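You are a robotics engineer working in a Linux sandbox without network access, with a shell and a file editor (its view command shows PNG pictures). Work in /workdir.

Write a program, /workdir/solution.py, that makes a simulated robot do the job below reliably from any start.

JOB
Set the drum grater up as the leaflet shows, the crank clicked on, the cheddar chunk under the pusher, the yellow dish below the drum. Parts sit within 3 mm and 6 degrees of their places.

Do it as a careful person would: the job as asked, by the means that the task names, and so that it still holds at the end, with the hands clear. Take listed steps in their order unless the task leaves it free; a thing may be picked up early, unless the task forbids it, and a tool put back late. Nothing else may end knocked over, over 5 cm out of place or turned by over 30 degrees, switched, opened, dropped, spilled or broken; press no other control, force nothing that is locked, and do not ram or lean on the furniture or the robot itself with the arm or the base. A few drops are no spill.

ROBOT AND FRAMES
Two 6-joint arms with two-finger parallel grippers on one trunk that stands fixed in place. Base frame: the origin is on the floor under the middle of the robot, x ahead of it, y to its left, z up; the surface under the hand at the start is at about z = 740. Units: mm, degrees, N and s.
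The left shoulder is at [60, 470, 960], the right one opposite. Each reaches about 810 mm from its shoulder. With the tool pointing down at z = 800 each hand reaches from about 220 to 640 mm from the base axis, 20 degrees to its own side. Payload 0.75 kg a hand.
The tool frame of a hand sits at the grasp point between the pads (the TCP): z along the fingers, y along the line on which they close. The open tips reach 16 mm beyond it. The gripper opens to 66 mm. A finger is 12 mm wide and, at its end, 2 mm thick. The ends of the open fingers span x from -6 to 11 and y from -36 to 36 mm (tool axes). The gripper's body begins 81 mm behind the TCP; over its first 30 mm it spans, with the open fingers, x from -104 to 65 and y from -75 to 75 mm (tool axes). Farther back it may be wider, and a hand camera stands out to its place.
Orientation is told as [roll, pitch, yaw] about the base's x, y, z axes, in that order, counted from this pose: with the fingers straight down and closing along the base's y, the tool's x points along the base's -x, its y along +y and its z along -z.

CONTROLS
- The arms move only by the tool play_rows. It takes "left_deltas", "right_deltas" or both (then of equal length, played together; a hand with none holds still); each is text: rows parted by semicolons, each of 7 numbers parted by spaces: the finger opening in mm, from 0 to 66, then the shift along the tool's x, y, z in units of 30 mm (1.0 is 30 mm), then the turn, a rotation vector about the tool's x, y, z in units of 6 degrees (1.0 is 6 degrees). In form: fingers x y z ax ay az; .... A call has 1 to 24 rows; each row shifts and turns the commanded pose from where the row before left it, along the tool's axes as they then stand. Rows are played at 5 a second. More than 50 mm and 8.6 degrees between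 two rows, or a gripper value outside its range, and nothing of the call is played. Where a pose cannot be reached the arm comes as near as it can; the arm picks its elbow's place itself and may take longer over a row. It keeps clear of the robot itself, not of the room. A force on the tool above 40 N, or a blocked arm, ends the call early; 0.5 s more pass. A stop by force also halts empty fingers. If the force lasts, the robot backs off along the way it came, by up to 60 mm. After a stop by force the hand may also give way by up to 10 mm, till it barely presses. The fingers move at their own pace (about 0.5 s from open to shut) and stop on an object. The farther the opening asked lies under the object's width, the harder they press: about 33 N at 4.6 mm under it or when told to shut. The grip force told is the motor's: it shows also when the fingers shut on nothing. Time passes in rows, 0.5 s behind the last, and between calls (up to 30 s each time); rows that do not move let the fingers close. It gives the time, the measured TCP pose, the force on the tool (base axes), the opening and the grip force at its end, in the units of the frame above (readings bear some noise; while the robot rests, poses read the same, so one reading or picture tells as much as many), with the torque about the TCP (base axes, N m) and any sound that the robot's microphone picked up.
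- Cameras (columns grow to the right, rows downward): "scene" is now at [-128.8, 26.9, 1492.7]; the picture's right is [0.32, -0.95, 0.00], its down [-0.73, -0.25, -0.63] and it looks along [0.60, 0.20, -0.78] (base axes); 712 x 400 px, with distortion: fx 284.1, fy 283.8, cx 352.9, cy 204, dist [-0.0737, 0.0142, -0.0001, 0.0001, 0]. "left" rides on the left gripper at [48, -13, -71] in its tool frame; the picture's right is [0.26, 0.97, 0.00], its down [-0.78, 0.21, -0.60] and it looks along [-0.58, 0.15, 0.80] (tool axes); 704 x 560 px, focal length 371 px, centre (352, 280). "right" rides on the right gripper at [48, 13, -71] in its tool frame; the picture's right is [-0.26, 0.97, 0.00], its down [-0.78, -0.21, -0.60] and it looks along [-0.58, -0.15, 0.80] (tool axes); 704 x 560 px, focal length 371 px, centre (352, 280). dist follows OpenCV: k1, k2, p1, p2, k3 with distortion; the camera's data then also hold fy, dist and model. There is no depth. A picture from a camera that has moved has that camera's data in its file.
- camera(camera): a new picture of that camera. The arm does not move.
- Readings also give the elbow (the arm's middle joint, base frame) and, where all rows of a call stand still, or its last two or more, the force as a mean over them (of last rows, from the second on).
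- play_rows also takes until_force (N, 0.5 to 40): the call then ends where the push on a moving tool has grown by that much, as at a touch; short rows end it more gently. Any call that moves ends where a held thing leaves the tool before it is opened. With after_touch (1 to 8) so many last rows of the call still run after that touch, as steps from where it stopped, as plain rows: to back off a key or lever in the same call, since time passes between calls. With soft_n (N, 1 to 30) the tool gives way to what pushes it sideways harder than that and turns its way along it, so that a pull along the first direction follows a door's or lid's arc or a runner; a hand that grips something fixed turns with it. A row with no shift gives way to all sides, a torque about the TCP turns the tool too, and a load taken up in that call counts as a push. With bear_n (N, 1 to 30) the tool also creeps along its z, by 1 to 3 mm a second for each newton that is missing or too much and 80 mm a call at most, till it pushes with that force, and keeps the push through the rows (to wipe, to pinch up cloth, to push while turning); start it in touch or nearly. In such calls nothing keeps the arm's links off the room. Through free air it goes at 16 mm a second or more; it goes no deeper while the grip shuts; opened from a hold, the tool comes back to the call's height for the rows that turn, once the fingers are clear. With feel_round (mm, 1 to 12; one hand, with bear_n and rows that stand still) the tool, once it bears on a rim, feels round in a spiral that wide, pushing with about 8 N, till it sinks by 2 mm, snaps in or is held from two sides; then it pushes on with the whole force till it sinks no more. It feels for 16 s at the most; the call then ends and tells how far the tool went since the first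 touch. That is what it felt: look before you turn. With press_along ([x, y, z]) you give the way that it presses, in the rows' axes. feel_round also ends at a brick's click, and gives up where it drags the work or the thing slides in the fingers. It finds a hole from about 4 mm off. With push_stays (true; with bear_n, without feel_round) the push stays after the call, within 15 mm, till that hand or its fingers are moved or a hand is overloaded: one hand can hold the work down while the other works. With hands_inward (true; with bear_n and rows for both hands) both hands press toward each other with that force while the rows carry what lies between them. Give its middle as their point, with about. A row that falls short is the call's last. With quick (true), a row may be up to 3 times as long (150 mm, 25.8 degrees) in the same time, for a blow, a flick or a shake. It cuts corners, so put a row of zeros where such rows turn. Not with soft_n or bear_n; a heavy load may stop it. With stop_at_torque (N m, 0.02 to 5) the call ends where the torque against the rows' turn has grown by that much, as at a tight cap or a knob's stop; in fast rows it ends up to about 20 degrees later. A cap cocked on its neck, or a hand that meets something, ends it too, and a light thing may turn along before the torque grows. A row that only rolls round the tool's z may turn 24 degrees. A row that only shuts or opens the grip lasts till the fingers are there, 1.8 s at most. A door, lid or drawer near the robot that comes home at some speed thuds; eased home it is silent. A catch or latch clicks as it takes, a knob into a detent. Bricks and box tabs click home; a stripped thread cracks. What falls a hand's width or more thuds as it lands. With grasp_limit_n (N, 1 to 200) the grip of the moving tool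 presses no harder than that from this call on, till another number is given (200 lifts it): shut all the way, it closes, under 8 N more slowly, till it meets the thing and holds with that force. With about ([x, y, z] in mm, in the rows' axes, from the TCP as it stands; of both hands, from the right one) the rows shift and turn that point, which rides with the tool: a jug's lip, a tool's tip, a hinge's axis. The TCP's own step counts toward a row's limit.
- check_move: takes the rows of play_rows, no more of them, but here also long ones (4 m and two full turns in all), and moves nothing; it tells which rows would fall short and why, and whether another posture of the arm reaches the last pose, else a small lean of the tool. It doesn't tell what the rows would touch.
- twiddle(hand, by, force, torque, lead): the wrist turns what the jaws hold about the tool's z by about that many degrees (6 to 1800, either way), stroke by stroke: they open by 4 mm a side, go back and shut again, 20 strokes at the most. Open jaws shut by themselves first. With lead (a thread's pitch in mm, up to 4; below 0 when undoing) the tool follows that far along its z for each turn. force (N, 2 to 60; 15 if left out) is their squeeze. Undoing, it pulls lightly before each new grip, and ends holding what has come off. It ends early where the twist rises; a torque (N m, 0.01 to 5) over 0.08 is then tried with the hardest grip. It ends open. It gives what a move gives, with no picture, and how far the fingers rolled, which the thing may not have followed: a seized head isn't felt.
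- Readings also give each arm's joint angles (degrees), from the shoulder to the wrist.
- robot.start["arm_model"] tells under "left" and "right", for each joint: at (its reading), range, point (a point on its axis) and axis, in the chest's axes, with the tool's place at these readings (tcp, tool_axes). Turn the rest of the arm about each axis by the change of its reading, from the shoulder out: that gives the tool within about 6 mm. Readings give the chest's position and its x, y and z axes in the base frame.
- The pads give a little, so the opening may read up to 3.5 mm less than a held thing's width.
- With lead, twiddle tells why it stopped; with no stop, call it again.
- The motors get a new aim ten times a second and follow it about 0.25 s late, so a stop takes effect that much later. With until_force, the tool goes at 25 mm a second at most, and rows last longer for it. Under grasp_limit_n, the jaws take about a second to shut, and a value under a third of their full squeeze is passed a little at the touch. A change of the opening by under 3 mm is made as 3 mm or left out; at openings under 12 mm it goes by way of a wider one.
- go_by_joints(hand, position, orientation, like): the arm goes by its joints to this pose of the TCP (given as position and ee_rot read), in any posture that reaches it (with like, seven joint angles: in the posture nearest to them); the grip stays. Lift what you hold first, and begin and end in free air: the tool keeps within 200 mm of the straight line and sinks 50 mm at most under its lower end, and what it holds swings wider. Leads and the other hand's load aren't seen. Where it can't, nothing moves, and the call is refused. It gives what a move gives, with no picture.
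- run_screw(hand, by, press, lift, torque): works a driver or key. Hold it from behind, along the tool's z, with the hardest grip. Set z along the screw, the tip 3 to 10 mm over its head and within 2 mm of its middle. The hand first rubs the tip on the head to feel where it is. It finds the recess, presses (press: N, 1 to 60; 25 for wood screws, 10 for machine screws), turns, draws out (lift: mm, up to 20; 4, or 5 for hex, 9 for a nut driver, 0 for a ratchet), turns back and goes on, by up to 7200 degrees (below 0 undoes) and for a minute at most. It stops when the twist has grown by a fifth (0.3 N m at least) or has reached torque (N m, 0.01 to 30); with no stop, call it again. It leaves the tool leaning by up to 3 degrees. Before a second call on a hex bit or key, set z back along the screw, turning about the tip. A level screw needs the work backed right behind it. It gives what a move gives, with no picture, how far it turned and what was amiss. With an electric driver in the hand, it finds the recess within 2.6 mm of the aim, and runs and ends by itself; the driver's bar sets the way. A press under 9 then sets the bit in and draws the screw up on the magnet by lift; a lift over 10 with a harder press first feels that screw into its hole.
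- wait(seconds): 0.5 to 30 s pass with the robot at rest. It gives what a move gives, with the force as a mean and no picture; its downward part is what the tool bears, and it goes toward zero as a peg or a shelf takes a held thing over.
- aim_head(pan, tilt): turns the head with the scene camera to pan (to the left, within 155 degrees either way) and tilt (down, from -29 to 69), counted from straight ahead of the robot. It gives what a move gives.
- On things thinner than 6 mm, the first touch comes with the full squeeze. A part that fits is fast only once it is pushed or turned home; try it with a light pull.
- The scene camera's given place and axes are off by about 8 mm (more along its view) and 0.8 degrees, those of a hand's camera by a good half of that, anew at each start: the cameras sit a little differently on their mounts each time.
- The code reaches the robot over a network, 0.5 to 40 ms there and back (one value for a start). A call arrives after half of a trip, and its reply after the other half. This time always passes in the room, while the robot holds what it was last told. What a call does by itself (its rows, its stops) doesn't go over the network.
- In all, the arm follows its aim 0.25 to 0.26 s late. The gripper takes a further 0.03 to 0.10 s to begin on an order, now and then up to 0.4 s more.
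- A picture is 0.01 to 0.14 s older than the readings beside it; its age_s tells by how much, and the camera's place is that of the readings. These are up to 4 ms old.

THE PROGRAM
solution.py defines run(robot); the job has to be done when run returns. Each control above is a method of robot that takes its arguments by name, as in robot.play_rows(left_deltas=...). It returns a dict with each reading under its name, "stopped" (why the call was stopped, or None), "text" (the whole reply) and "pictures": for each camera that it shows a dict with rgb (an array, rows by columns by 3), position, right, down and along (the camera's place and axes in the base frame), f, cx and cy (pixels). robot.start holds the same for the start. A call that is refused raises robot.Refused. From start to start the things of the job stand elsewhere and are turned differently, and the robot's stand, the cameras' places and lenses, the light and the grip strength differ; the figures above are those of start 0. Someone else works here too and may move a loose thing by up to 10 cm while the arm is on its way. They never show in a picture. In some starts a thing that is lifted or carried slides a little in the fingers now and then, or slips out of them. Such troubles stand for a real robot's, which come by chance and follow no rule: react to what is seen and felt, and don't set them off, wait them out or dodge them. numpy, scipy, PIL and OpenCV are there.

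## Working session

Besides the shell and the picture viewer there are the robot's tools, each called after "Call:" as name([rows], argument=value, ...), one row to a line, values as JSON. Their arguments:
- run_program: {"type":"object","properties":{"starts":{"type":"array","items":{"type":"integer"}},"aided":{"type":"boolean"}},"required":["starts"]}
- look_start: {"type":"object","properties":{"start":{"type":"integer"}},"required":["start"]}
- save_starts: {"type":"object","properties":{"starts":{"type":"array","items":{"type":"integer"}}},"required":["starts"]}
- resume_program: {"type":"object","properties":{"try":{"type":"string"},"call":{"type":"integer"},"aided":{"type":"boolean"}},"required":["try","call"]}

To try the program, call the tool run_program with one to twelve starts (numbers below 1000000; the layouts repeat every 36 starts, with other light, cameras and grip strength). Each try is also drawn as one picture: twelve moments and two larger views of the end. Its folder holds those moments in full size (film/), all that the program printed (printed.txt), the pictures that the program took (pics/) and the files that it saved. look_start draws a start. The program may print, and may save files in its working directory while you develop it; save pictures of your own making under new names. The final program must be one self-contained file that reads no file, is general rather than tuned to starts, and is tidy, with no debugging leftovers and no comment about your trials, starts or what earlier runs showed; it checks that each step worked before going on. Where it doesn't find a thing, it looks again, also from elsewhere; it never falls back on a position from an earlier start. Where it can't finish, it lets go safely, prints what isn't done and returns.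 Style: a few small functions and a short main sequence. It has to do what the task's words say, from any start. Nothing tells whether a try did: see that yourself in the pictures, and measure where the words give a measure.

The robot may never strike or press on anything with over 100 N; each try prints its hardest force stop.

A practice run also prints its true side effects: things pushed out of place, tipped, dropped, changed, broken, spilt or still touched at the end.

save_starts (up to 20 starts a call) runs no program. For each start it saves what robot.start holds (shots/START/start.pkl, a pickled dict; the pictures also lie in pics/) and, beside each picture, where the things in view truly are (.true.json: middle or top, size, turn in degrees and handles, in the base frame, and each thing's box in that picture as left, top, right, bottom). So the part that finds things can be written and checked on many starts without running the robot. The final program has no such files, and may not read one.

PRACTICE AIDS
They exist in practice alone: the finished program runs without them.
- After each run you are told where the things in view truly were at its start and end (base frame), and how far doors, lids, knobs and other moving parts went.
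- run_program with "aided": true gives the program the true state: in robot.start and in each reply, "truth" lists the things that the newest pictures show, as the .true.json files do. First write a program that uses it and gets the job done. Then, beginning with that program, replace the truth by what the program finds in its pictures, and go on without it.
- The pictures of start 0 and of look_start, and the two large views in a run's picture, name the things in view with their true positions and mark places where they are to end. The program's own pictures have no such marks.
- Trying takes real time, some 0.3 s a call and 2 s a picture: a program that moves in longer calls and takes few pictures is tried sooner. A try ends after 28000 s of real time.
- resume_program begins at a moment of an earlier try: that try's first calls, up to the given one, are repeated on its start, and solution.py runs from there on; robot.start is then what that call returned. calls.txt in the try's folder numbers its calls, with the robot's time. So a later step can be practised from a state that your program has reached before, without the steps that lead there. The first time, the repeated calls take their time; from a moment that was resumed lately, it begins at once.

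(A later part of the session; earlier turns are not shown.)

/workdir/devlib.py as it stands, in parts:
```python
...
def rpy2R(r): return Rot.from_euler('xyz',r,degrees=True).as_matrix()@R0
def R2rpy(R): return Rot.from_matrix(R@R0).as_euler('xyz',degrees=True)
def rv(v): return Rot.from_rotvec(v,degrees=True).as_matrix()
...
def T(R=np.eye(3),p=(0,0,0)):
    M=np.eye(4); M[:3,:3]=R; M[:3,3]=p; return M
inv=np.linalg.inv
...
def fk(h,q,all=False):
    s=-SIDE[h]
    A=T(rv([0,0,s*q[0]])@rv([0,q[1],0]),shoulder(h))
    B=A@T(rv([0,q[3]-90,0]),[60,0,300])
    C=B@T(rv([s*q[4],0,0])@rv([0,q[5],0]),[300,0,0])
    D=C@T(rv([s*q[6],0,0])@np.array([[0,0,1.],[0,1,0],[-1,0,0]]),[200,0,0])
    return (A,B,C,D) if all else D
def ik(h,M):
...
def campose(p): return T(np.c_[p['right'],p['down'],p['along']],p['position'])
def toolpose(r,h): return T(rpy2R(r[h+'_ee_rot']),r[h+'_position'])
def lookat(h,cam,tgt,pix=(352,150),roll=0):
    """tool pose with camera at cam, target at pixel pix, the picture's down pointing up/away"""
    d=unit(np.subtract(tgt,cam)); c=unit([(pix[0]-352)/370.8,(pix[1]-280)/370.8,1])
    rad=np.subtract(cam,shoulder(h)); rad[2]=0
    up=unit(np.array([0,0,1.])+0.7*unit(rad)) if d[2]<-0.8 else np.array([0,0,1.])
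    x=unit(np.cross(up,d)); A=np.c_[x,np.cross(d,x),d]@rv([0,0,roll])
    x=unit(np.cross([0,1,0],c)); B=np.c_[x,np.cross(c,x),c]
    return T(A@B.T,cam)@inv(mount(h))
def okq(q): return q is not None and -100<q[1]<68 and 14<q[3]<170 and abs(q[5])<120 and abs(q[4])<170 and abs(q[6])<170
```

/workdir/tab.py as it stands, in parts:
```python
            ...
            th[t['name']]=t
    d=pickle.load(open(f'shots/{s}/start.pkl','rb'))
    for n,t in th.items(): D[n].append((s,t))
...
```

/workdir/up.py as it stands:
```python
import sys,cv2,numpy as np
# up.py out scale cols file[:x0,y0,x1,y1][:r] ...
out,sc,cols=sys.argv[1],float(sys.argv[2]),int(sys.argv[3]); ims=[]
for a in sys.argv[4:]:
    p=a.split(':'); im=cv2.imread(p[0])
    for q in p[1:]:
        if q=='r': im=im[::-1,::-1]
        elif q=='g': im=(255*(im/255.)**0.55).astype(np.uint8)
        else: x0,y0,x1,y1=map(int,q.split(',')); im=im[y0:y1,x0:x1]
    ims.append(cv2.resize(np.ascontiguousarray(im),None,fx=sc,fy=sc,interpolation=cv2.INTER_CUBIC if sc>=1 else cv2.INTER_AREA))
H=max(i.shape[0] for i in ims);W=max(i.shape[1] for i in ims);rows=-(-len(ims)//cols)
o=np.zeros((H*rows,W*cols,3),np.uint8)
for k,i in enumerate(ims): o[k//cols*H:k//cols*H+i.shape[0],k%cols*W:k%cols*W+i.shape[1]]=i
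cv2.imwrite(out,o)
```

View /workdir/v/a.png

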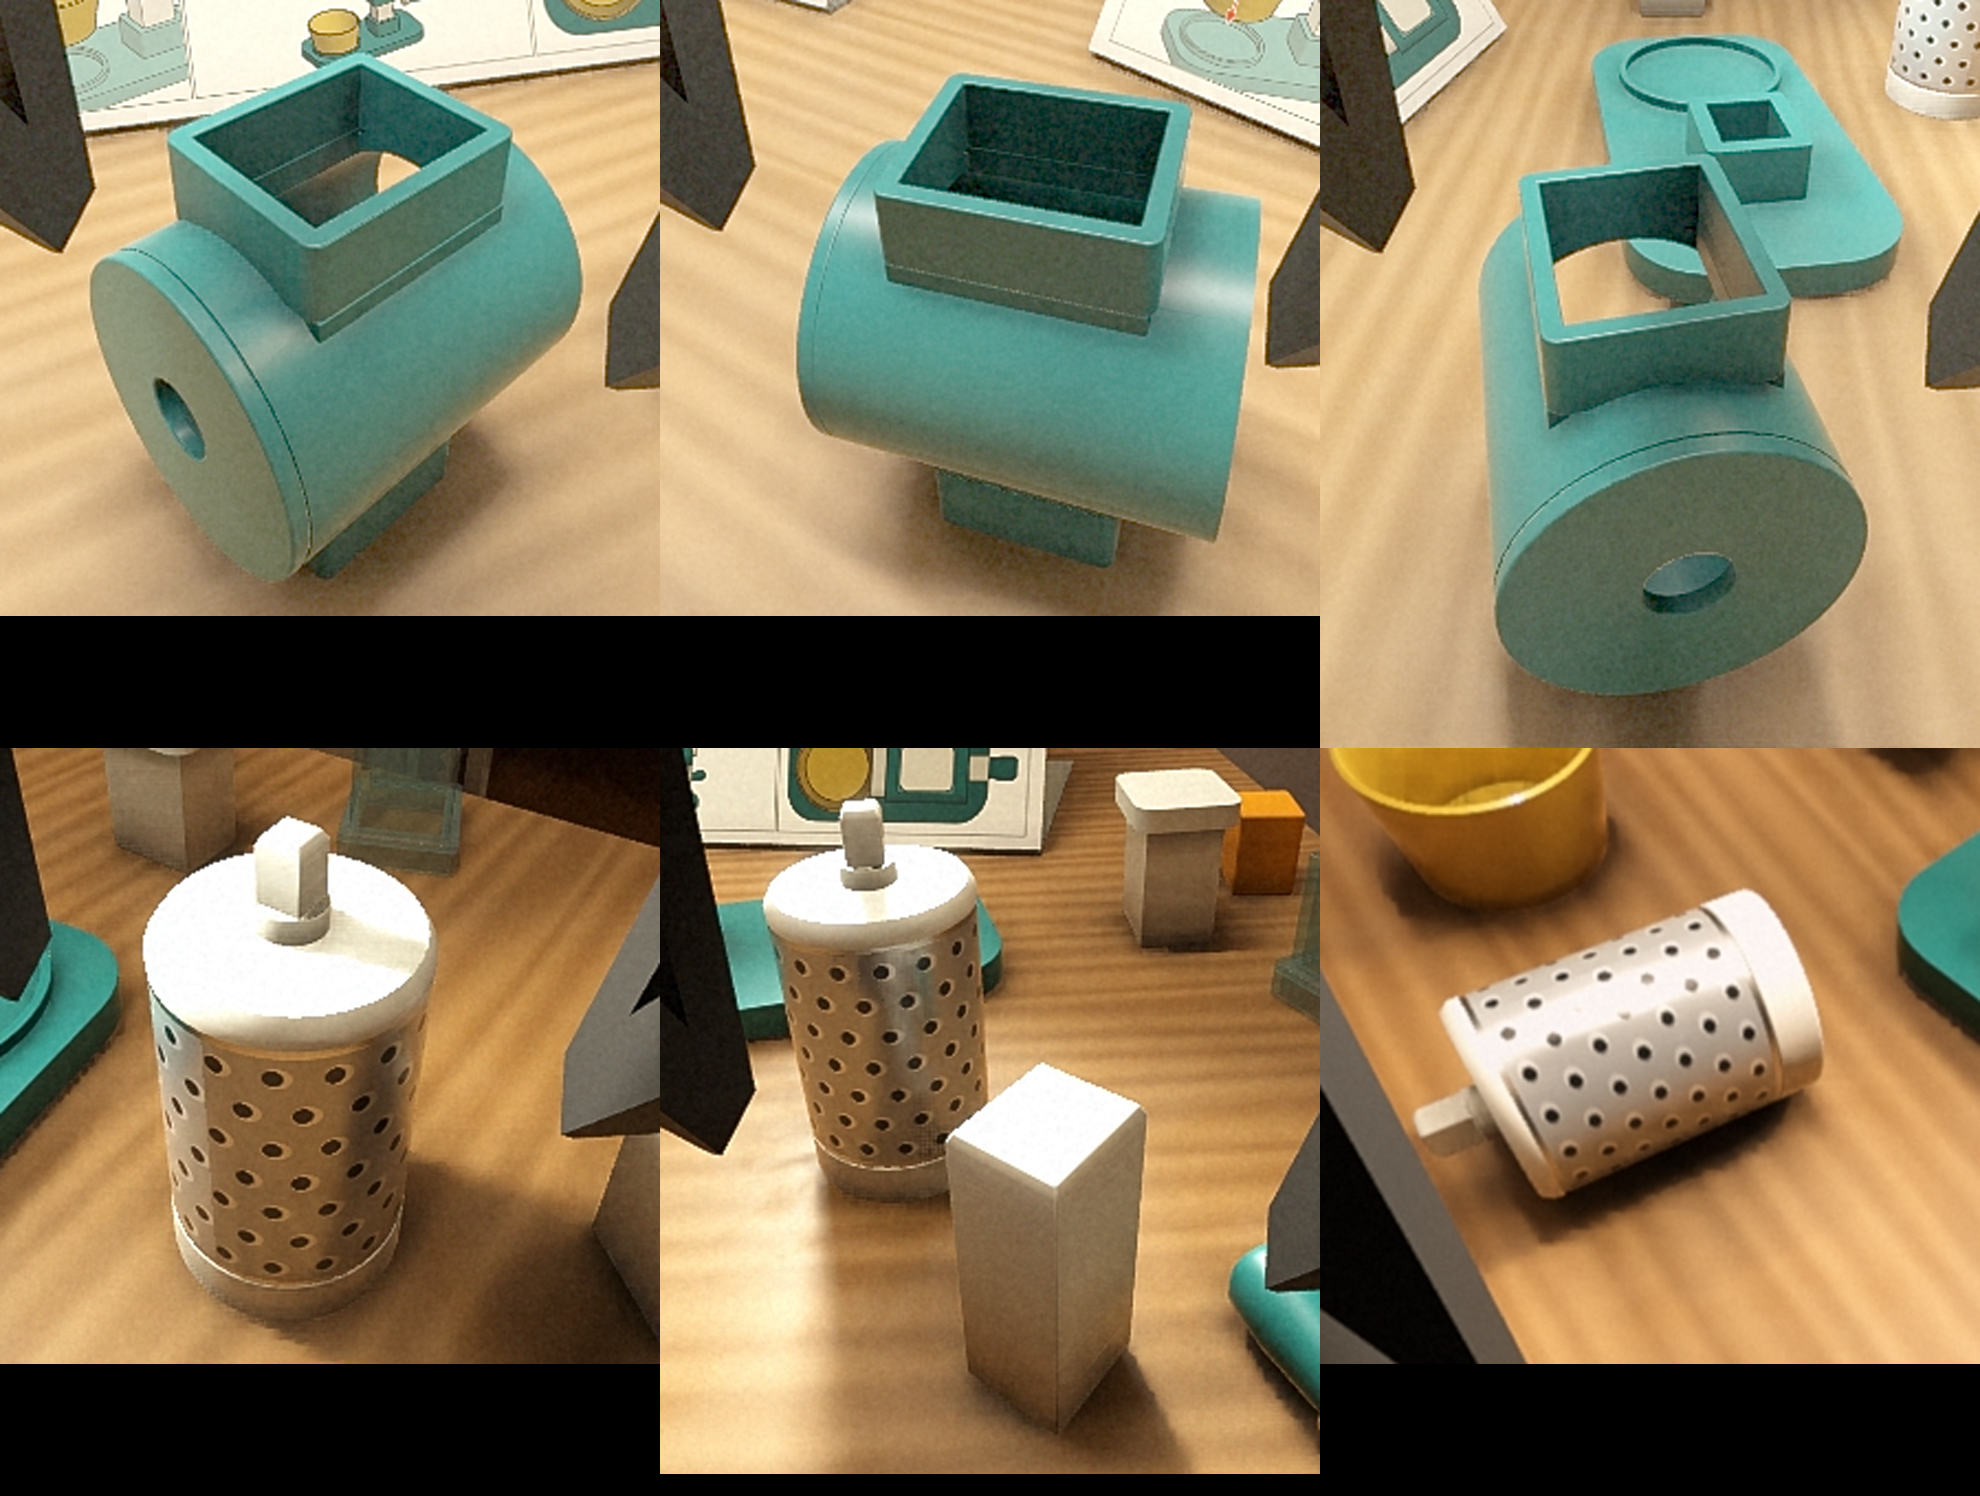

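View /workdir/v/b.png

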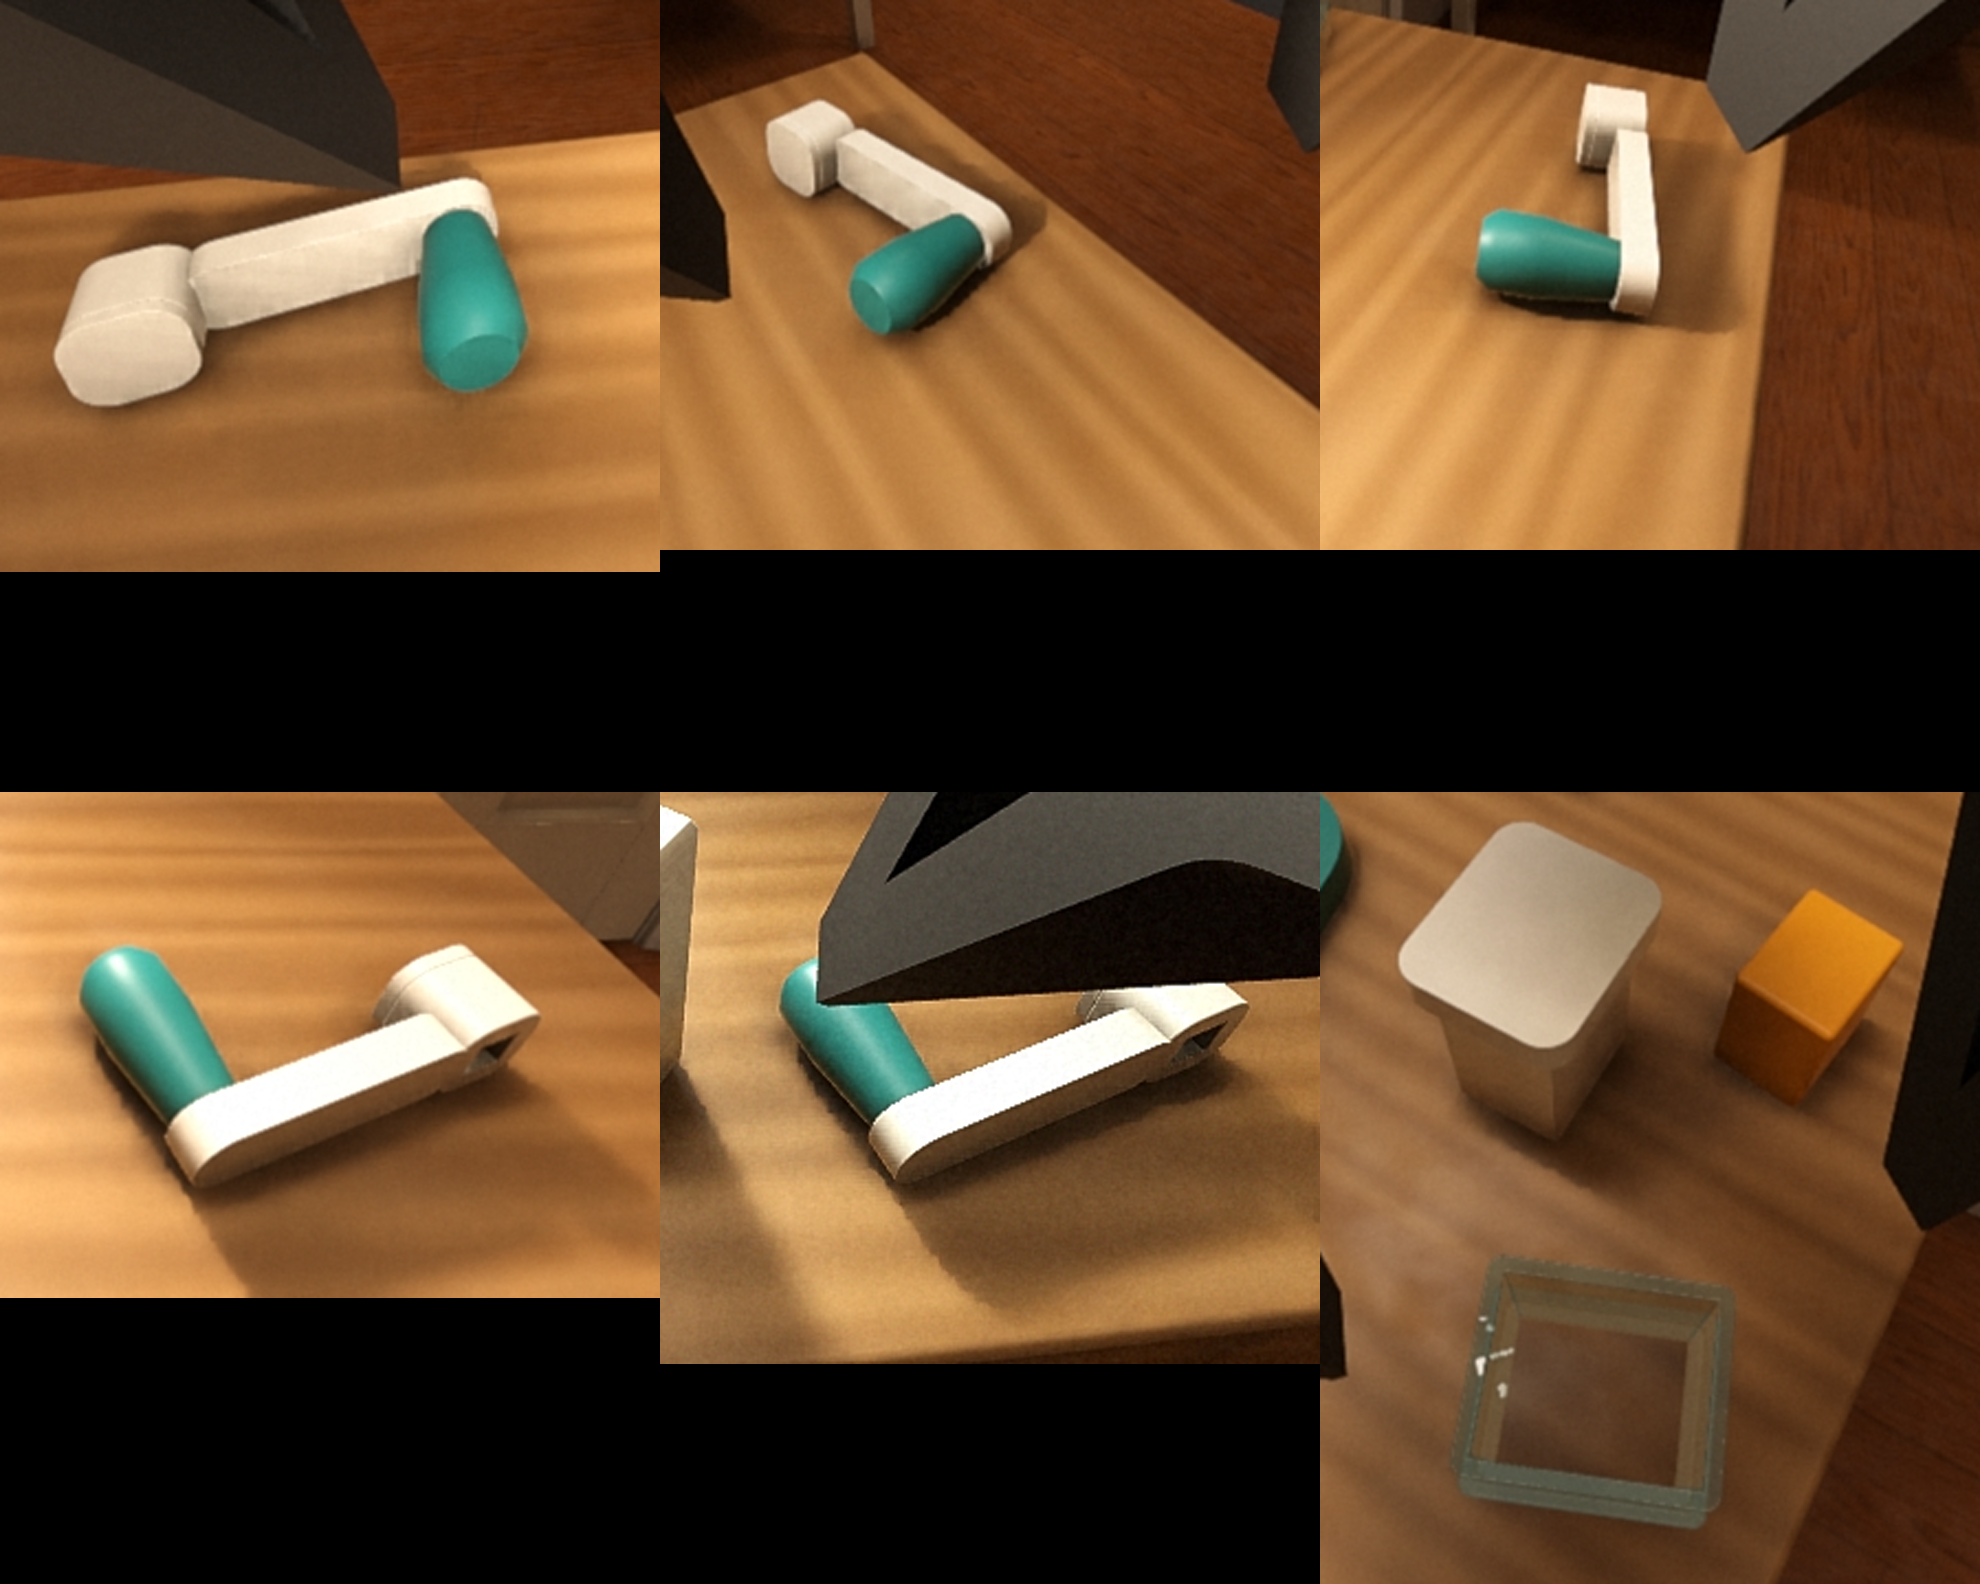

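```bash
cd /workdir; cat > devarm.py <<'E'
class Arm:
    def __init__(s,robot,h): s.robot=robot; s.h=h; s.g=66; s.cmd=None; s.r=robot.start; s.log=[]
    def sync(s,M):
        p=[round(float(x),2) for x in M[:3,3]]; o=[round(float(x),2) for x in R2rpy(M[:3,:3])]
        s.r=s.robot.go_by_joints(hand=s.h,position=p,orientation=o,like=[float(x) for x in ik(s.h,M)]); s.cmd=T(rpy2R(o),p); s.note()
    def note(s): s.log.append((s.cmd.copy(),{k:v for k,v in s.r.items() if k not in('truth','pictures')}))
    def pose(s): return toolpose(s.r,s.h)
    def rows(s,Ms,**kw):
        while Ms:
            rows=[]
            for M in Ms[:24]:
                D=inv(s.cmd)@M; v=np.round(np.r_[D[:3,3]/30,Rot.from_matrix(D[:3,:3]).as_rotvec(degrees=True)/6],4)
                s.cmd=s.cmd@T(rv(v[3:]*6),v[:3]*30); rows.append('%.1f '%s.g+' '.join('%.4f'%x for x in v))
            Ms=Ms[24:]
            s.r=s.robot.play_rows(**{s.h+'_deltas':';'.join(rows)},**kw); s.note()
            if s.r['stopped']: print('STOP',s.r['stopped']); break
        return s.r
    def go(s,M,step=30,turn=7,hold=0,**kw):
        A=s.cmd; w=Rot.from_matrix(M[:3,:3]@A[:3,:3].T).as_rotvec(degrees=True); d=M[:3,3]-A[:3,3]
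        n=int(max(1,np.ceil(np.linalg.norm(d)/step),np.ceil(np.linalg.norm(w)/turn)))
        return s.rows([T(rv(w*k/n)@A[:3,:3],A[:3,3]+d*k/n) for k in range(1,n+1)]+[M]*hold,**kw)
def Tw(d): return T(np.eye(3),d)
E
cat > p_fric.py <<'E'
def run(robot):
    L,R=Arm(robot,'left'),Arm(robot,'right')
    L.sync(T(rpy2R([0,0,0]),[300,350,1050])); R.sync(T(rpy2R([0,0,0]),[300,-350,1050]))
    out=[]
    for y,z in((100,900),(100,830),(30,830),(30,900)):
        for back in (150,180,200):
            M=lookat('left',[745+(z-830)*.3-back,y+35,z+back*.45],[745+(z-830)*.3,y,z],(352,150))
            if okq(ik('left',M)) and M[2,3]>865:
                L.go(Tw([0,0,40])@M); L.go(M,hold=2); robot.camera(camera='left'); break
    L.go(Tw([-50,0,60])@L.cmd); L.go(T(rpy2R([0,0,0]),[300,350,1050]))
    M0=T(rpy2R([0,-25,40]),[470,-50,930]); R.go(M0,hold=3); q0=ik('right',M0)
    R.log=[]
    for j in (0,1,3,4,5,6):
        st=0.25 if j<4 else 0.5
        for k in list(range(1,7))+list(range(5,-7,-1))+list(range(-5,1)):
            q=q0.copy(); q[j]+=k*st; R.go(fk('right',q))
    pickle.dump(R.log,open('fric.pkl','wb'))
E
cat devlib.py devarm.py p_fric.py > solution.py
```

```text
(no output)
```

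Call:
run_program(starts=[4])

```text
start 4: the program ran to its end; ended at 125 s after 158 calls; force stops 0; side effects: none; picture: runs/007_start4/film.png
truly, at the start (base frame, mm): grater base middle [361.0, -60.0, 760.0], turned 179.0 degrees; grater column middle [349.0, 30.0, 777.0], turned -94.0 degrees; grater housing middle [552.0, 105.0, 790.0], turned 89.0 degrees; shredding drum middle [443.0, 162.0, 795.0], turned -44.0 degrees; cheddar chunk middle [330.0, 228.0, 761.0], turned -71.0 degrees; feed chute middle [385.0, -256.0, 770.0], turned 13.0 degrees; food pusher middle [390.0, -165.0, 773.0], turned -176.0 degrees; yellow dish middle [315.0, 119.0, 761.0], turned -80.0 degrees; grater crank middle [529.0, -82.0, 752.0], turned -180.0 degrees; cinnamon tin middle [435.0, 320.0, 748.0], turned 0.0 degrees; yellow mailer right inner wall middle [391.0, 427.0, 741.0], turned to 0.0 degrees (shut 90.0, open 0.0); yellow mailer right wall top middle [391.0, 459.0, 741.0], turned to 0.0 degrees (shut 90.0, open 0.0); yellow mailer right outer wall middle [391.0, 492.0, 741.0], turned to -0.0 degrees (shut 90.0, open 0.0); yellow mailer right front ear middle [308.0, 501.0, 741.0], turned to -0.0 degrees (shut 90.0, open 0.0); yellow mailer right back ear middle [473.0, 501.0, 741.0], turned to 0.0 degrees (shut 90.0, open 0.0)
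truly, at the end (base frame, mm): grater base middle [361.0, -60.0, 760.0], turned 179.0 degrees; grater column middle [349.0, 30.0, 777.0], turned -94.0 degrees; grater housing middle [552.0, 105.0, 790.0], turned 89.0 degrees; shredding drum middle [443.0, 162.0, 795.0], turned -44.0 degrees; cheddar chunk middle [330.0, 228.0, 761.0], turned -71.0 degrees; feed chute middle [385.0, -256.0, 770.0], turned 13.0 degrees; food pusher middle [390.0, -165.0, 773.0], turned -176.0 degrees; yellow dish middle [315.0, 119.0, 761.0], turned -80.0 degrees; grater crank middle [529.0, -82.0, 752.0], turned -180.0 degrees; leaflet middle [763.0, -44.0, 873.0], turned -79.0 degrees; yellow mailer right inner wall middle [391.0, 427.0, 741.0], turned to 0.0 degrees (shut 90.0, open 0.0); cinnamon tin middle [435.0, 320.0, 748.0], turned 0.0 degrees; yellow mailer right wall top middle [391.0, 459.0, 741.0], turned to 0.0 degrees (shut 90.0, open 0.0); yellow mailer right front ear middle [308.0, 501.0, 741.0], turned to -0.0 degrees (shut 90.0, open 0.0); yellow mailer right outer wall middle [391.0, 492.0, 741.0], turned to -0.0 degrees (shut 90.0, open 0.0); yellow mailer right back ear middle [473.0, 501.0, 741.0], turned to 0.0 degrees (shut 90.0, open 0.0)
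truly, parts that move: yellow mailer right inner wall turns from 90 (shut) to 0 (open) degrees: 0 at the start, 0 to 0 on the way, 0 at the end; yellow mailer right wall top turns from 90 (shut) to 0 (open) degrees: 0 at the start, 0 to 0 on the way, 0 at the end; yellow mailer right outer wall turns from 90 (shut) to 0 (open) degrees: -0 at the start, -0 to -0 on the way, -0 at the end; yellow mailer right front ear turns from 90 (shut) to 0 (open) degrees: -0 at the start, -0 to -0 on the way, -0 at the end; yellow mailer right back ear turns from 90 (shut) to 0 (open) degrees: 0 at the start, 0 to 0 on the way, 0 at the end; yellow mailer front wall turns from 90 (shut) to 0 (open) degrees: 0 at the start, 0 to 0 on the way, 0 at the end; yellow mailer right lid wing turns from 90 (shut) to 0 (open) degrees: 0 at the start, 0 to 0 on the way, 0 at the end
```

```bash
cd /workdir; P=runs/007_start4/pics; ls $P; python3 up.py v/a.png 1.3 2 $(ls $P/*_left.png | grep -v 000_ | sort | sed 's/$/:r:60,100,640,560/'); cat > t.py <<'E'
from devlib import *
np.set_printoptions(precision=2,suppress=True,linewidth=200)
L=pickle.load(open('runs/007_start4/fric.pkl','rb'))
qc=np.array([ik('right',c) for c,r in L]); qm=np.array([ik('right',toolpose(r,'right')) for c,r in L]); qr=np.array([r['right_joint angles'] for c,r in L])
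print(qc[0])
for n,j in enumerate((0,1,3,4,5,6)):
    s=slice(n*24,n*24+24); print(j); print(qc[s,j]-qc[-1,j]); print(qm[s,j]-qc[-1,j])
print(np.diff([r['t'] for c,r in L])[:10])
E
python3 t.py
```

```text
000_left.json
000_left.png
000_right.json
000_right.png
000_scene.json
000_scene.png
006_left.json
006_left.png
009_left.json
009_left.png
013_left.json
013_left.png
[46.9  32.35  0.   71.16 -3.57 51.69  8.24]
0
[ 0.25  0.5   0.75  1.    1.25  1.5   1.25  1.    0.75  0.5   0.25 -0.   -0.25 -0.5  -0.75 -1.   -1.25 -1.5  -1.25 -1.   -0.75 -0.5  -0.25 -0.  ]
[-0.    0.02  0.44  0.63  0.89  1.19  1.19  1.18  0.94  0.79  0.6   0.32  0.06 -0.29 -0.52 -0.94 -0.96 -1.15 -1.21 -1.17 -1.13 -0.88 -0.67 -0.4 ]
1
[ 0.25  0.5   0.75  1.    1.25  1.5   1.25  1.    0.75  0.5   0.25 -0.   -0.25 -0.5  -0.75 -1.   -1.25 -1.5  -1.25 -1.   -0.75 -0.5  -0.25 -0.  ]
[0.77 0.85 1.07 1.58 1.79 2.13 2.16 2.17 2.16 2.19 2.19 1.92 1.82 1.54 1.51 1.16 1.04 0.69 0.63 0.6  0.63 0.65 0.6  0.59]
3
[ 0.25  0.5   0.75  1.    1.25  1.5   1.25  1.    0.75  0.5   0.25  0.   -0.25 -0.5  -0.75 -1.   -1.25 -1.5  -1.25 -1.   -0.75 -0.5  -0.25  0.  ]
[ 0.65  0.64  0.68  1.16  1.04  1.34  1.42  1.21  1.06  1.05  0.93  0.68  0.41  0.35 -0.11 -0.28 -0.47 -0.88 -1.1  -0.97 -0.7  -0.71 -0.    0.19]
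4
[ 0.5  1.   1.5  2.   2.5  3.   2.5  2.   1.5  1.   0.5  0.  -0.5 -1.  -1.5 -2.  -2.5 -3.  -2.5 -2.  -1.5 -1.  -0.5  0. ]
[ 0.32  0.65  1.23  1.76  2.33  2.67  2.68  2.01  1.8   1.41  0.92  0.3  -0.39 -0.95 -1.17 -1.34 -2.26 -2.97 -2.44 -2.21 -1.35 -0.87 -0.36  0.02]
5
[ 0.5  1.   1.5  2.   2.5  3.   2.5  2.   1.5  1.   0.5  0.  -0.5 -1.  -1.5 -2.  -2.5 -3.  -2.5 -2.  -1.5 -1.  -0.5  0. ]
[ 0.66  0.87  2.09  2.15  2.7   3.02  3.04  2.28  2.12  1.58  0.55  0.55 -0.26 -0.37 -0.67 -1.28 -2.28 -2.26 -2.35 -2.04 -1.59 -0.67 -0.67 -0.03]
6
[ 0.5  1.   1.5  2.   2.5  3.   2.5  2.   1.5  1.   0.5 -0.  -0.5 -1.  -1.5 -2.  -2.5 -3.  -2.5 -2.  -1.5 -1.  -0.5  0. ]
[ 0.25  0.49  1.15  1.14  2.07  2.2   2.12  2.11  1.96  1.13  1.04  0.08  0.03 -0.38 -1.02 -1.54 -2.4  -2.64 -2.8  -2.26 -2.32 -1.34 -1.17 -0.45]
[0.7 0.8 0.7 0.7 0.7 0.7 0.7 0.7 0.7 0.8]
```

View /workdir/v/a.png

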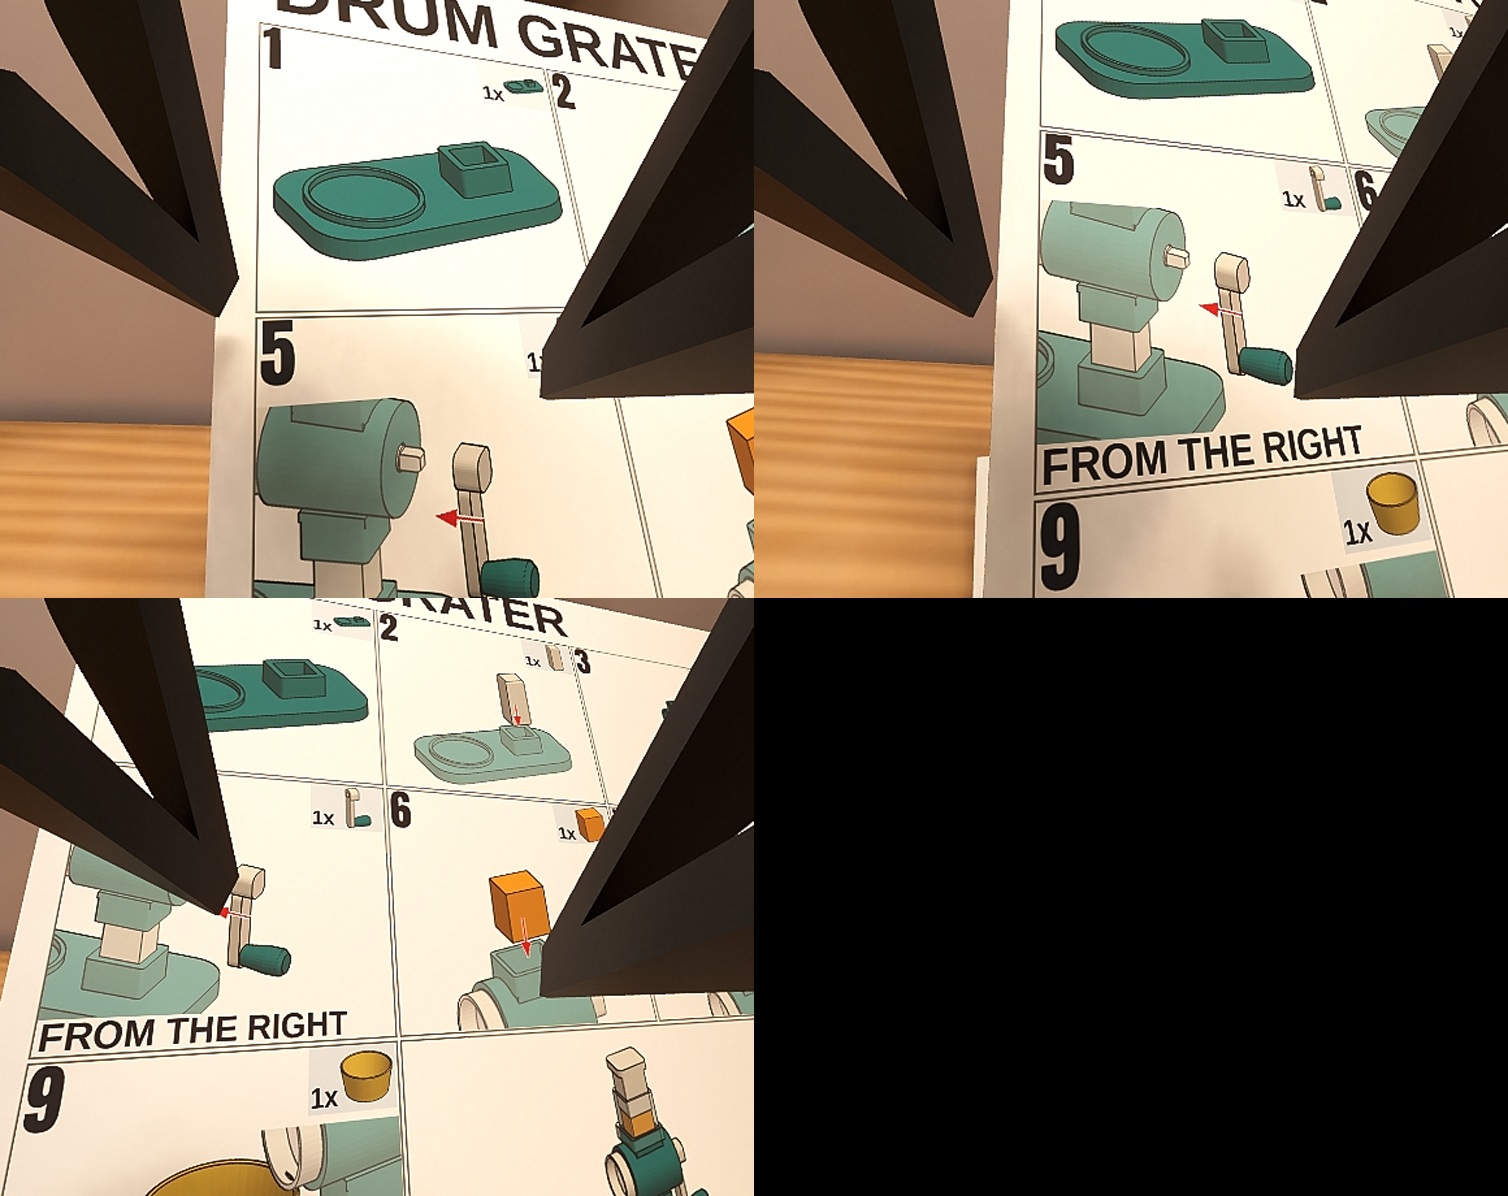

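```bash
cd /workdir; cat > t.py <<'E'
from devlib import *
np.set_printoptions(precision=2,suppress=True,linewidth=200)
L=pickle.load(open('runs/007_start4/fric.pkl','rb'))
qc=np.array([ik('right',c) for c,r in L]); qm=np.array([ik('right',toolpose(r,'right')) for c,r in L]); qr=np.array([r['right_joint angles'] for c,r in L])
for i in list(range(0,24))+list(range(120,134)):
    c,r=L[i]; print(i,(qc[i]-qc[-1])[[0,1,3,4,5,6]],(qr[i]-qc[-1])[[0,1,3,4,5,6]],r['right_position']-c[:3,3],r['right_force'],r['right_wrist_torque'])
E
python3 t.py; cat runs/007_start4/calls.txt | head -20
```

```text
0 [ 0.25 -0.    0.   -0.   -0.   -0.  ] [-0.05  0.65  0.84 -0.03  0.41  0.36] [ -1.96  -6.49 -12.3 ] [-8.2, -8.7, -0.3] [0.0, 0.08, -0.02]
1 [ 0.5 -0.   0.  -0.   0.  -0. ] [ 0.05  0.75  0.84  0.17  0.41 -0.14] [ -0.62  -7.16 -12.6 ] [-7.8, -9.5, -1.1] [-0.06, 0.04, -0.08]
2 [ 0.75 -0.    0.   -0.   -0.    0.  ] [ 0.45  0.75  0.74  0.17  0.41 -0.14] [ -1.77  -6.03 -12.4 ] [-6.9, -7.9, -0.1] [-0.05, 0.09, 0.04]
3 [ 1. -0.  0. -0. -0. -0.] [ 0.65  0.75  0.74  0.17  0.41 -0.14] [ -1.31  -6.39 -12.4 ] [-6.7, -7.1, -0.2] [-0.15, 0.04, 0.03]
4 [ 1.25 -0.    0.   -0.    0.    0.  ] [ 0.85  0.85  0.64  0.17  0.31 -0.14] [ -0.94  -6.05 -12.9 ] [-8.3, -9.0, 0.3] [-0.13, 0.08, 0.04]
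5 [ 1.5 -0.   0.  -0.  -0.   0. ] [ 1.15  0.85  0.64  0.17  0.31 -0.14] [ -1.26  -5.59 -12.7 ] [-3.1, -4.5, -0.1] [-0.13, 0.08, 0.02]
6 [ 1.25 -0.    0.   -0.   -0.    0.  ] [ 1.15  0.85  0.64  0.27  0.31 -0.14] [ -3.34  -3.54 -12.7 ] [-6.1, -7.3, -0.7] [-0.08, 0.0, -0.09]
7 [ 1. -0.  0. -0. -0.  0.] [ 1.15  0.85  0.64  0.37  0.31 -0.44] [ -5.21  -1.59 -12.7 ] [-5.0, -4.5, -0.1] [-0.12, 0.02, -0.09]
8 [ 0.75 -0.    0.   -0.   -0.    0.  ] [ 0.95  0.85  0.64  0.37  0.21 -0.44] [ -5.37  -1.03 -12.6 ] [-2.3, -2.2, 0.2] [-0.15, 0.08, -0.02]
9 [ 0.5 -0.   0.  -0.  -0.  -0. ] [ 0.75  0.85  0.64  0.27  0.31 -0.44] [ -5.72  -0.76 -12.5 ] [-5.1, -4.6, 0.0] [0.13, -0.01, 0.04]
10 [ 0.25 -0.    0.   -0.   -0.   -0.  ] [ 0.55  0.85  0.64  0.17  0.01 -0.24] [ -5.46   0.31 -12.2 ] [-1.1, -0.2, 0.3] [-0.01, 0.01, 0.08]
11 [-0. -0.  0.  0. -0. -0.] [ 0.35  0.85  0.54 -0.03  0.21 -0.24] [ -5.2  -0.8 -12.2] [-3.1, -2.5, -0.5] [0.04, -0.05, -0.03]
12 [-0.25 -0.    0.   -0.   -0.    0.  ] [ 0.05  0.85  0.54 -0.03  0.01 -0.24] [ -4.73  -0.11 -12.4 ] [1.5, 2.7, 1.6] [-0.15, 0.04, -0.02]
13 [-0.5 -0.   0.  -0.  -0.   0. ] [-0.35  0.85  0.54  0.27  0.41 -0.24] [ -5.35  -1.41 -12.9 ] [-6.9, -6.7, -1.2] [0.04, -0.1, -0.06]
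14 [-0.75 -0.    0.   -0.   -0.    0.  ] [-0.55  0.85  0.54  0.27  0.31 -0.24] [ -5.36  -1.   -12.7 ] [-2.7, -2.1, 0.4] [-0.13, 0.06, 0.0]
15 [-1. -0.  0. -0. -0. -0.] [-0.95  0.95  0.54  0.47  0.31 -0.34] [ -4.57  -2.08 -13.  ] [-4.3, -3.2, 0.0] [-0.12, 0.1, -0.05]
16 [-1.25 -0.    0.   -0.   -0.    0.  ] [-0.95  0.95  0.54 -0.23  0.31 -0.14] [ -4.76  -1.46 -12.7 ] [-0.8, -1.7, 1.6] [-0.12, 0.13, 0.12]
17 [-1.5 -0.   0.  -0.  -0.   0. ] [-1.15  0.95  0.54 -0.33  0.31 -0.14] [ -4.85  -1.22 -12.8 ] [-6.0, -5.2, 0.4] [-0.08, 0.02, -0.07]
18 [-1.25 -0.    0.   -0.   -0.    0.  ] [-1.15  0.95  0.54 -0.33  0.31 -0.14] [ -2.96  -3.15 -12.7 ] [-1.3, -1.3, 0.3] [-0.06, 0.09, 0.07]
19 [-1.  0.  0. -0. -0.  0.] [-1.15  0.95  0.54 -0.33  0.11 -0.14] [ -0.77  -4.28 -12.3 ] [3.7, 2.3, 2.1] [-0.14, 0.04, 0.06]
20 [-0.75 -0.    0.   -0.   -0.    0.  ] [-1.15  0.95  0.54  0.07  0.11 -0.14] [ -0.16  -5.2  -12.5 ] [-0.8, 0.4, -0.2] [-0.01, -0.01, -0.03]
21 [-0.5 -0.   0.  -0.   0.   0. ] [-0.85  0.95  0.54  0.17  0.21 -0.24] [ -0.55  -5.41 -12.8 ] [-1.5, -3.2, 0.1] [0.14, -0.05, 0.05]
22 [-0.25 -0.   -0.   -0.    0.    0.  ] [-0.65  0.95  0.54  0.07  0.21 -0.24] [  0.07  -5.91 -12.7 ] [-2.5, -3.2, -0.9] [0.09, -0.04, 0.1]
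23 [-0. -0.  0.  0. -0. -0.] [-0.45  0.95  0.54  0.07  0.11 -0.14] [  0.5  -5.4 -12.4] [0.7, -0.4, 1.0] [-0.14, 0.07, -0.03]
120 [ 0.   0.   0.  -0.   0.   0.5] [-0.05  1.25  0.14 -0.23  0.21  0.16] [ -0.9  -2.3 -13.4] [-0.5, 0.3, 0.4] [0.09, -0.08, 0.11]
121 [ 0.  0.  0. -0.  0.  1.] [-0.05  1.25  0.14 -0.03  0.21  0.36] [ -1.3  -2.1 -13.5] [1.9, 1.6, 0.3] [-0.09, -0.08, 0.16]
122 [ 0.   0.   0.  -0.   0.   1.5] [-0.05  1.25  0.14  0.07  0.21  1.06] [ -1.6  -2.1 -13.6] [-2.6, -2.4, -0.7] [0.11, -0.04, 0.11]
123 [ 0.  0.  0. -0.  0.  2.] [-0.05  1.25  0.14  0.27  0.21  1.06] [ -2.1  -1.6 -13.7] [-0.9, -1.5, 0.5] [0.0, -0.11, 0.13]
124 [ 0.   0.   0.  -0.   0.   2.5] [-0.05  1.25  0.14  0.07  0.01  2.06] [ -1.   -1.6 -13.3] [5.5, 4.2, 2.2] [-0.1, 0.1, 0.08]
125 [ 0.  0.  0. -0.  0.  3.] [-0.05  1.25  0.14  0.17  0.01  2.16] [ -1.5  -1.4 -13.5] [5.4, 5.0, 1.6] [-0.14, -0.01, 0.11]
126 [ 0.   0.   0.  -0.   0.   2.5] [-0.05  1.25  0.24  0.07  0.01  2.16] [ -1.4  -1.7 -13.6] [0.8, 1.3, 1.2] [0.15, -0.06, 0.06]
127 [ 0.  0.  0. -0.  0.  2.] [-0.05  1.25  0.24  0.07  0.01  2.16] [ -1.4  -1.8 -13.7] [1.3, 0.4, 0.2] [0.1, 0.0, 0.04]
128 [ 0.   0.   0.  -0.   0.   1.5] [-0.05  1.25  0.24  0.07  0.11  1.96] [ -1.5  -1.9 -13.8] [-0.4, 0.1, 0.2] [0.1, -0.04, -0.11]
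129 [ 0.  0.  0. -0.  0.  1.] [-0.05  1.25  0.24  0.27  0.31  1.06] [ -2.4  -1.9 -14.3] [-2.2, -1.3, -0.5] [0.05, -0.09, -0.1]
130 [ 0.   0.   0.  -0.   0.   0.5] [-0.05  1.25  0.24 -0.03  0.31  1.06] [ -1.7  -2.9 -14.1] [-1.0, -0.3, 0.4] [0.01, 0.1, -0.1]
131 [ 0.  0.  0. -0.  0. -0.] [-0.05  1.25  0.24  0.17  0.51  0.16] [ -2.3  -2.5 -14.5] [-2.4, -3.6, -0.8] [0.06, -0.12, -0.07]
132 [ 0.   0.   0.  -0.   0.  -0.5] [-0.05  1.25  0.34  0.17 -0.09 -0.14] [ -1.7  -1.7 -14.3] [3.5, 3.4, 0.3] [0.09, 0.03, -0.12]
133 [ 0.  0.  0. -0.  0. -1.] [-0.05  1.25  0.24  0.17  0.31 -0.44] [ -2.4  -2.7 -14.7] [-3.7, -3.1, -0.6] [0.12, -0.04, -0.12]
1 1.4 s go_by_joints
2 2.6 s go_by_joints
3 6.4 s play_rows
4 7.7 s play_rows
5 7.7 s camera
6 8.6 s play_rows
7 9.9 s play_rows
8 9.9 s camera
9 11.2 s play_rows
10 12.6 s play_rows
11 12.6 s camera
12 13.7 s play_rows
13 17.2 s play_rows
14 20.9 s play_rows
15 21.6 s play_rows
16 22.3 s play_rows
17 23.1 s play_rows
18 23.8 s play_rows
19 24.5 s play_rows
20 25.2 s play_rows
```

```bash
cd /workdir; cat > t.py <<'E'
from devlib import *
ims=[]
for s in range(36):
    d=pickle.load(open(f'shots/{s}/start.pkl','rb')); p=d['pictures']['scene']
    X,Y=np.meshgrid(np.linspace(850,200,260),np.linspace(500,-400,330),indexing='ij')
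    P=np.stack([X,Y,np.full_like(X,745)],-1).reshape(-1,3); C=inv(campose(p)); Q=P@C[:3,:3].T+C[:3,3]
    K=np.array([[p['f'],0,p['cx']],[0,p['fy'],p['cy']],[0,0,1]])
    uv=cv2.projectPoints(Q,np.zeros(3),np.zeros(3),K,p['dist'])[0].reshape(260,330,2).astype(np.float32)
    im=cv2.remap(p['rgb'][...,::-1].copy(),uv[...,0],uv[...,1],cv2.INTER_LINEAR); cv2.putText(im,str(s),(3,16),0,.6,(255,255,0),2); ims.append(im)
cv2.imwrite('v/a.png',np.vstack([np.hstack(ims[i*6:i*6+6]) for i in range(6)]))
E
python3 t.py
```

```text
(no output)
```

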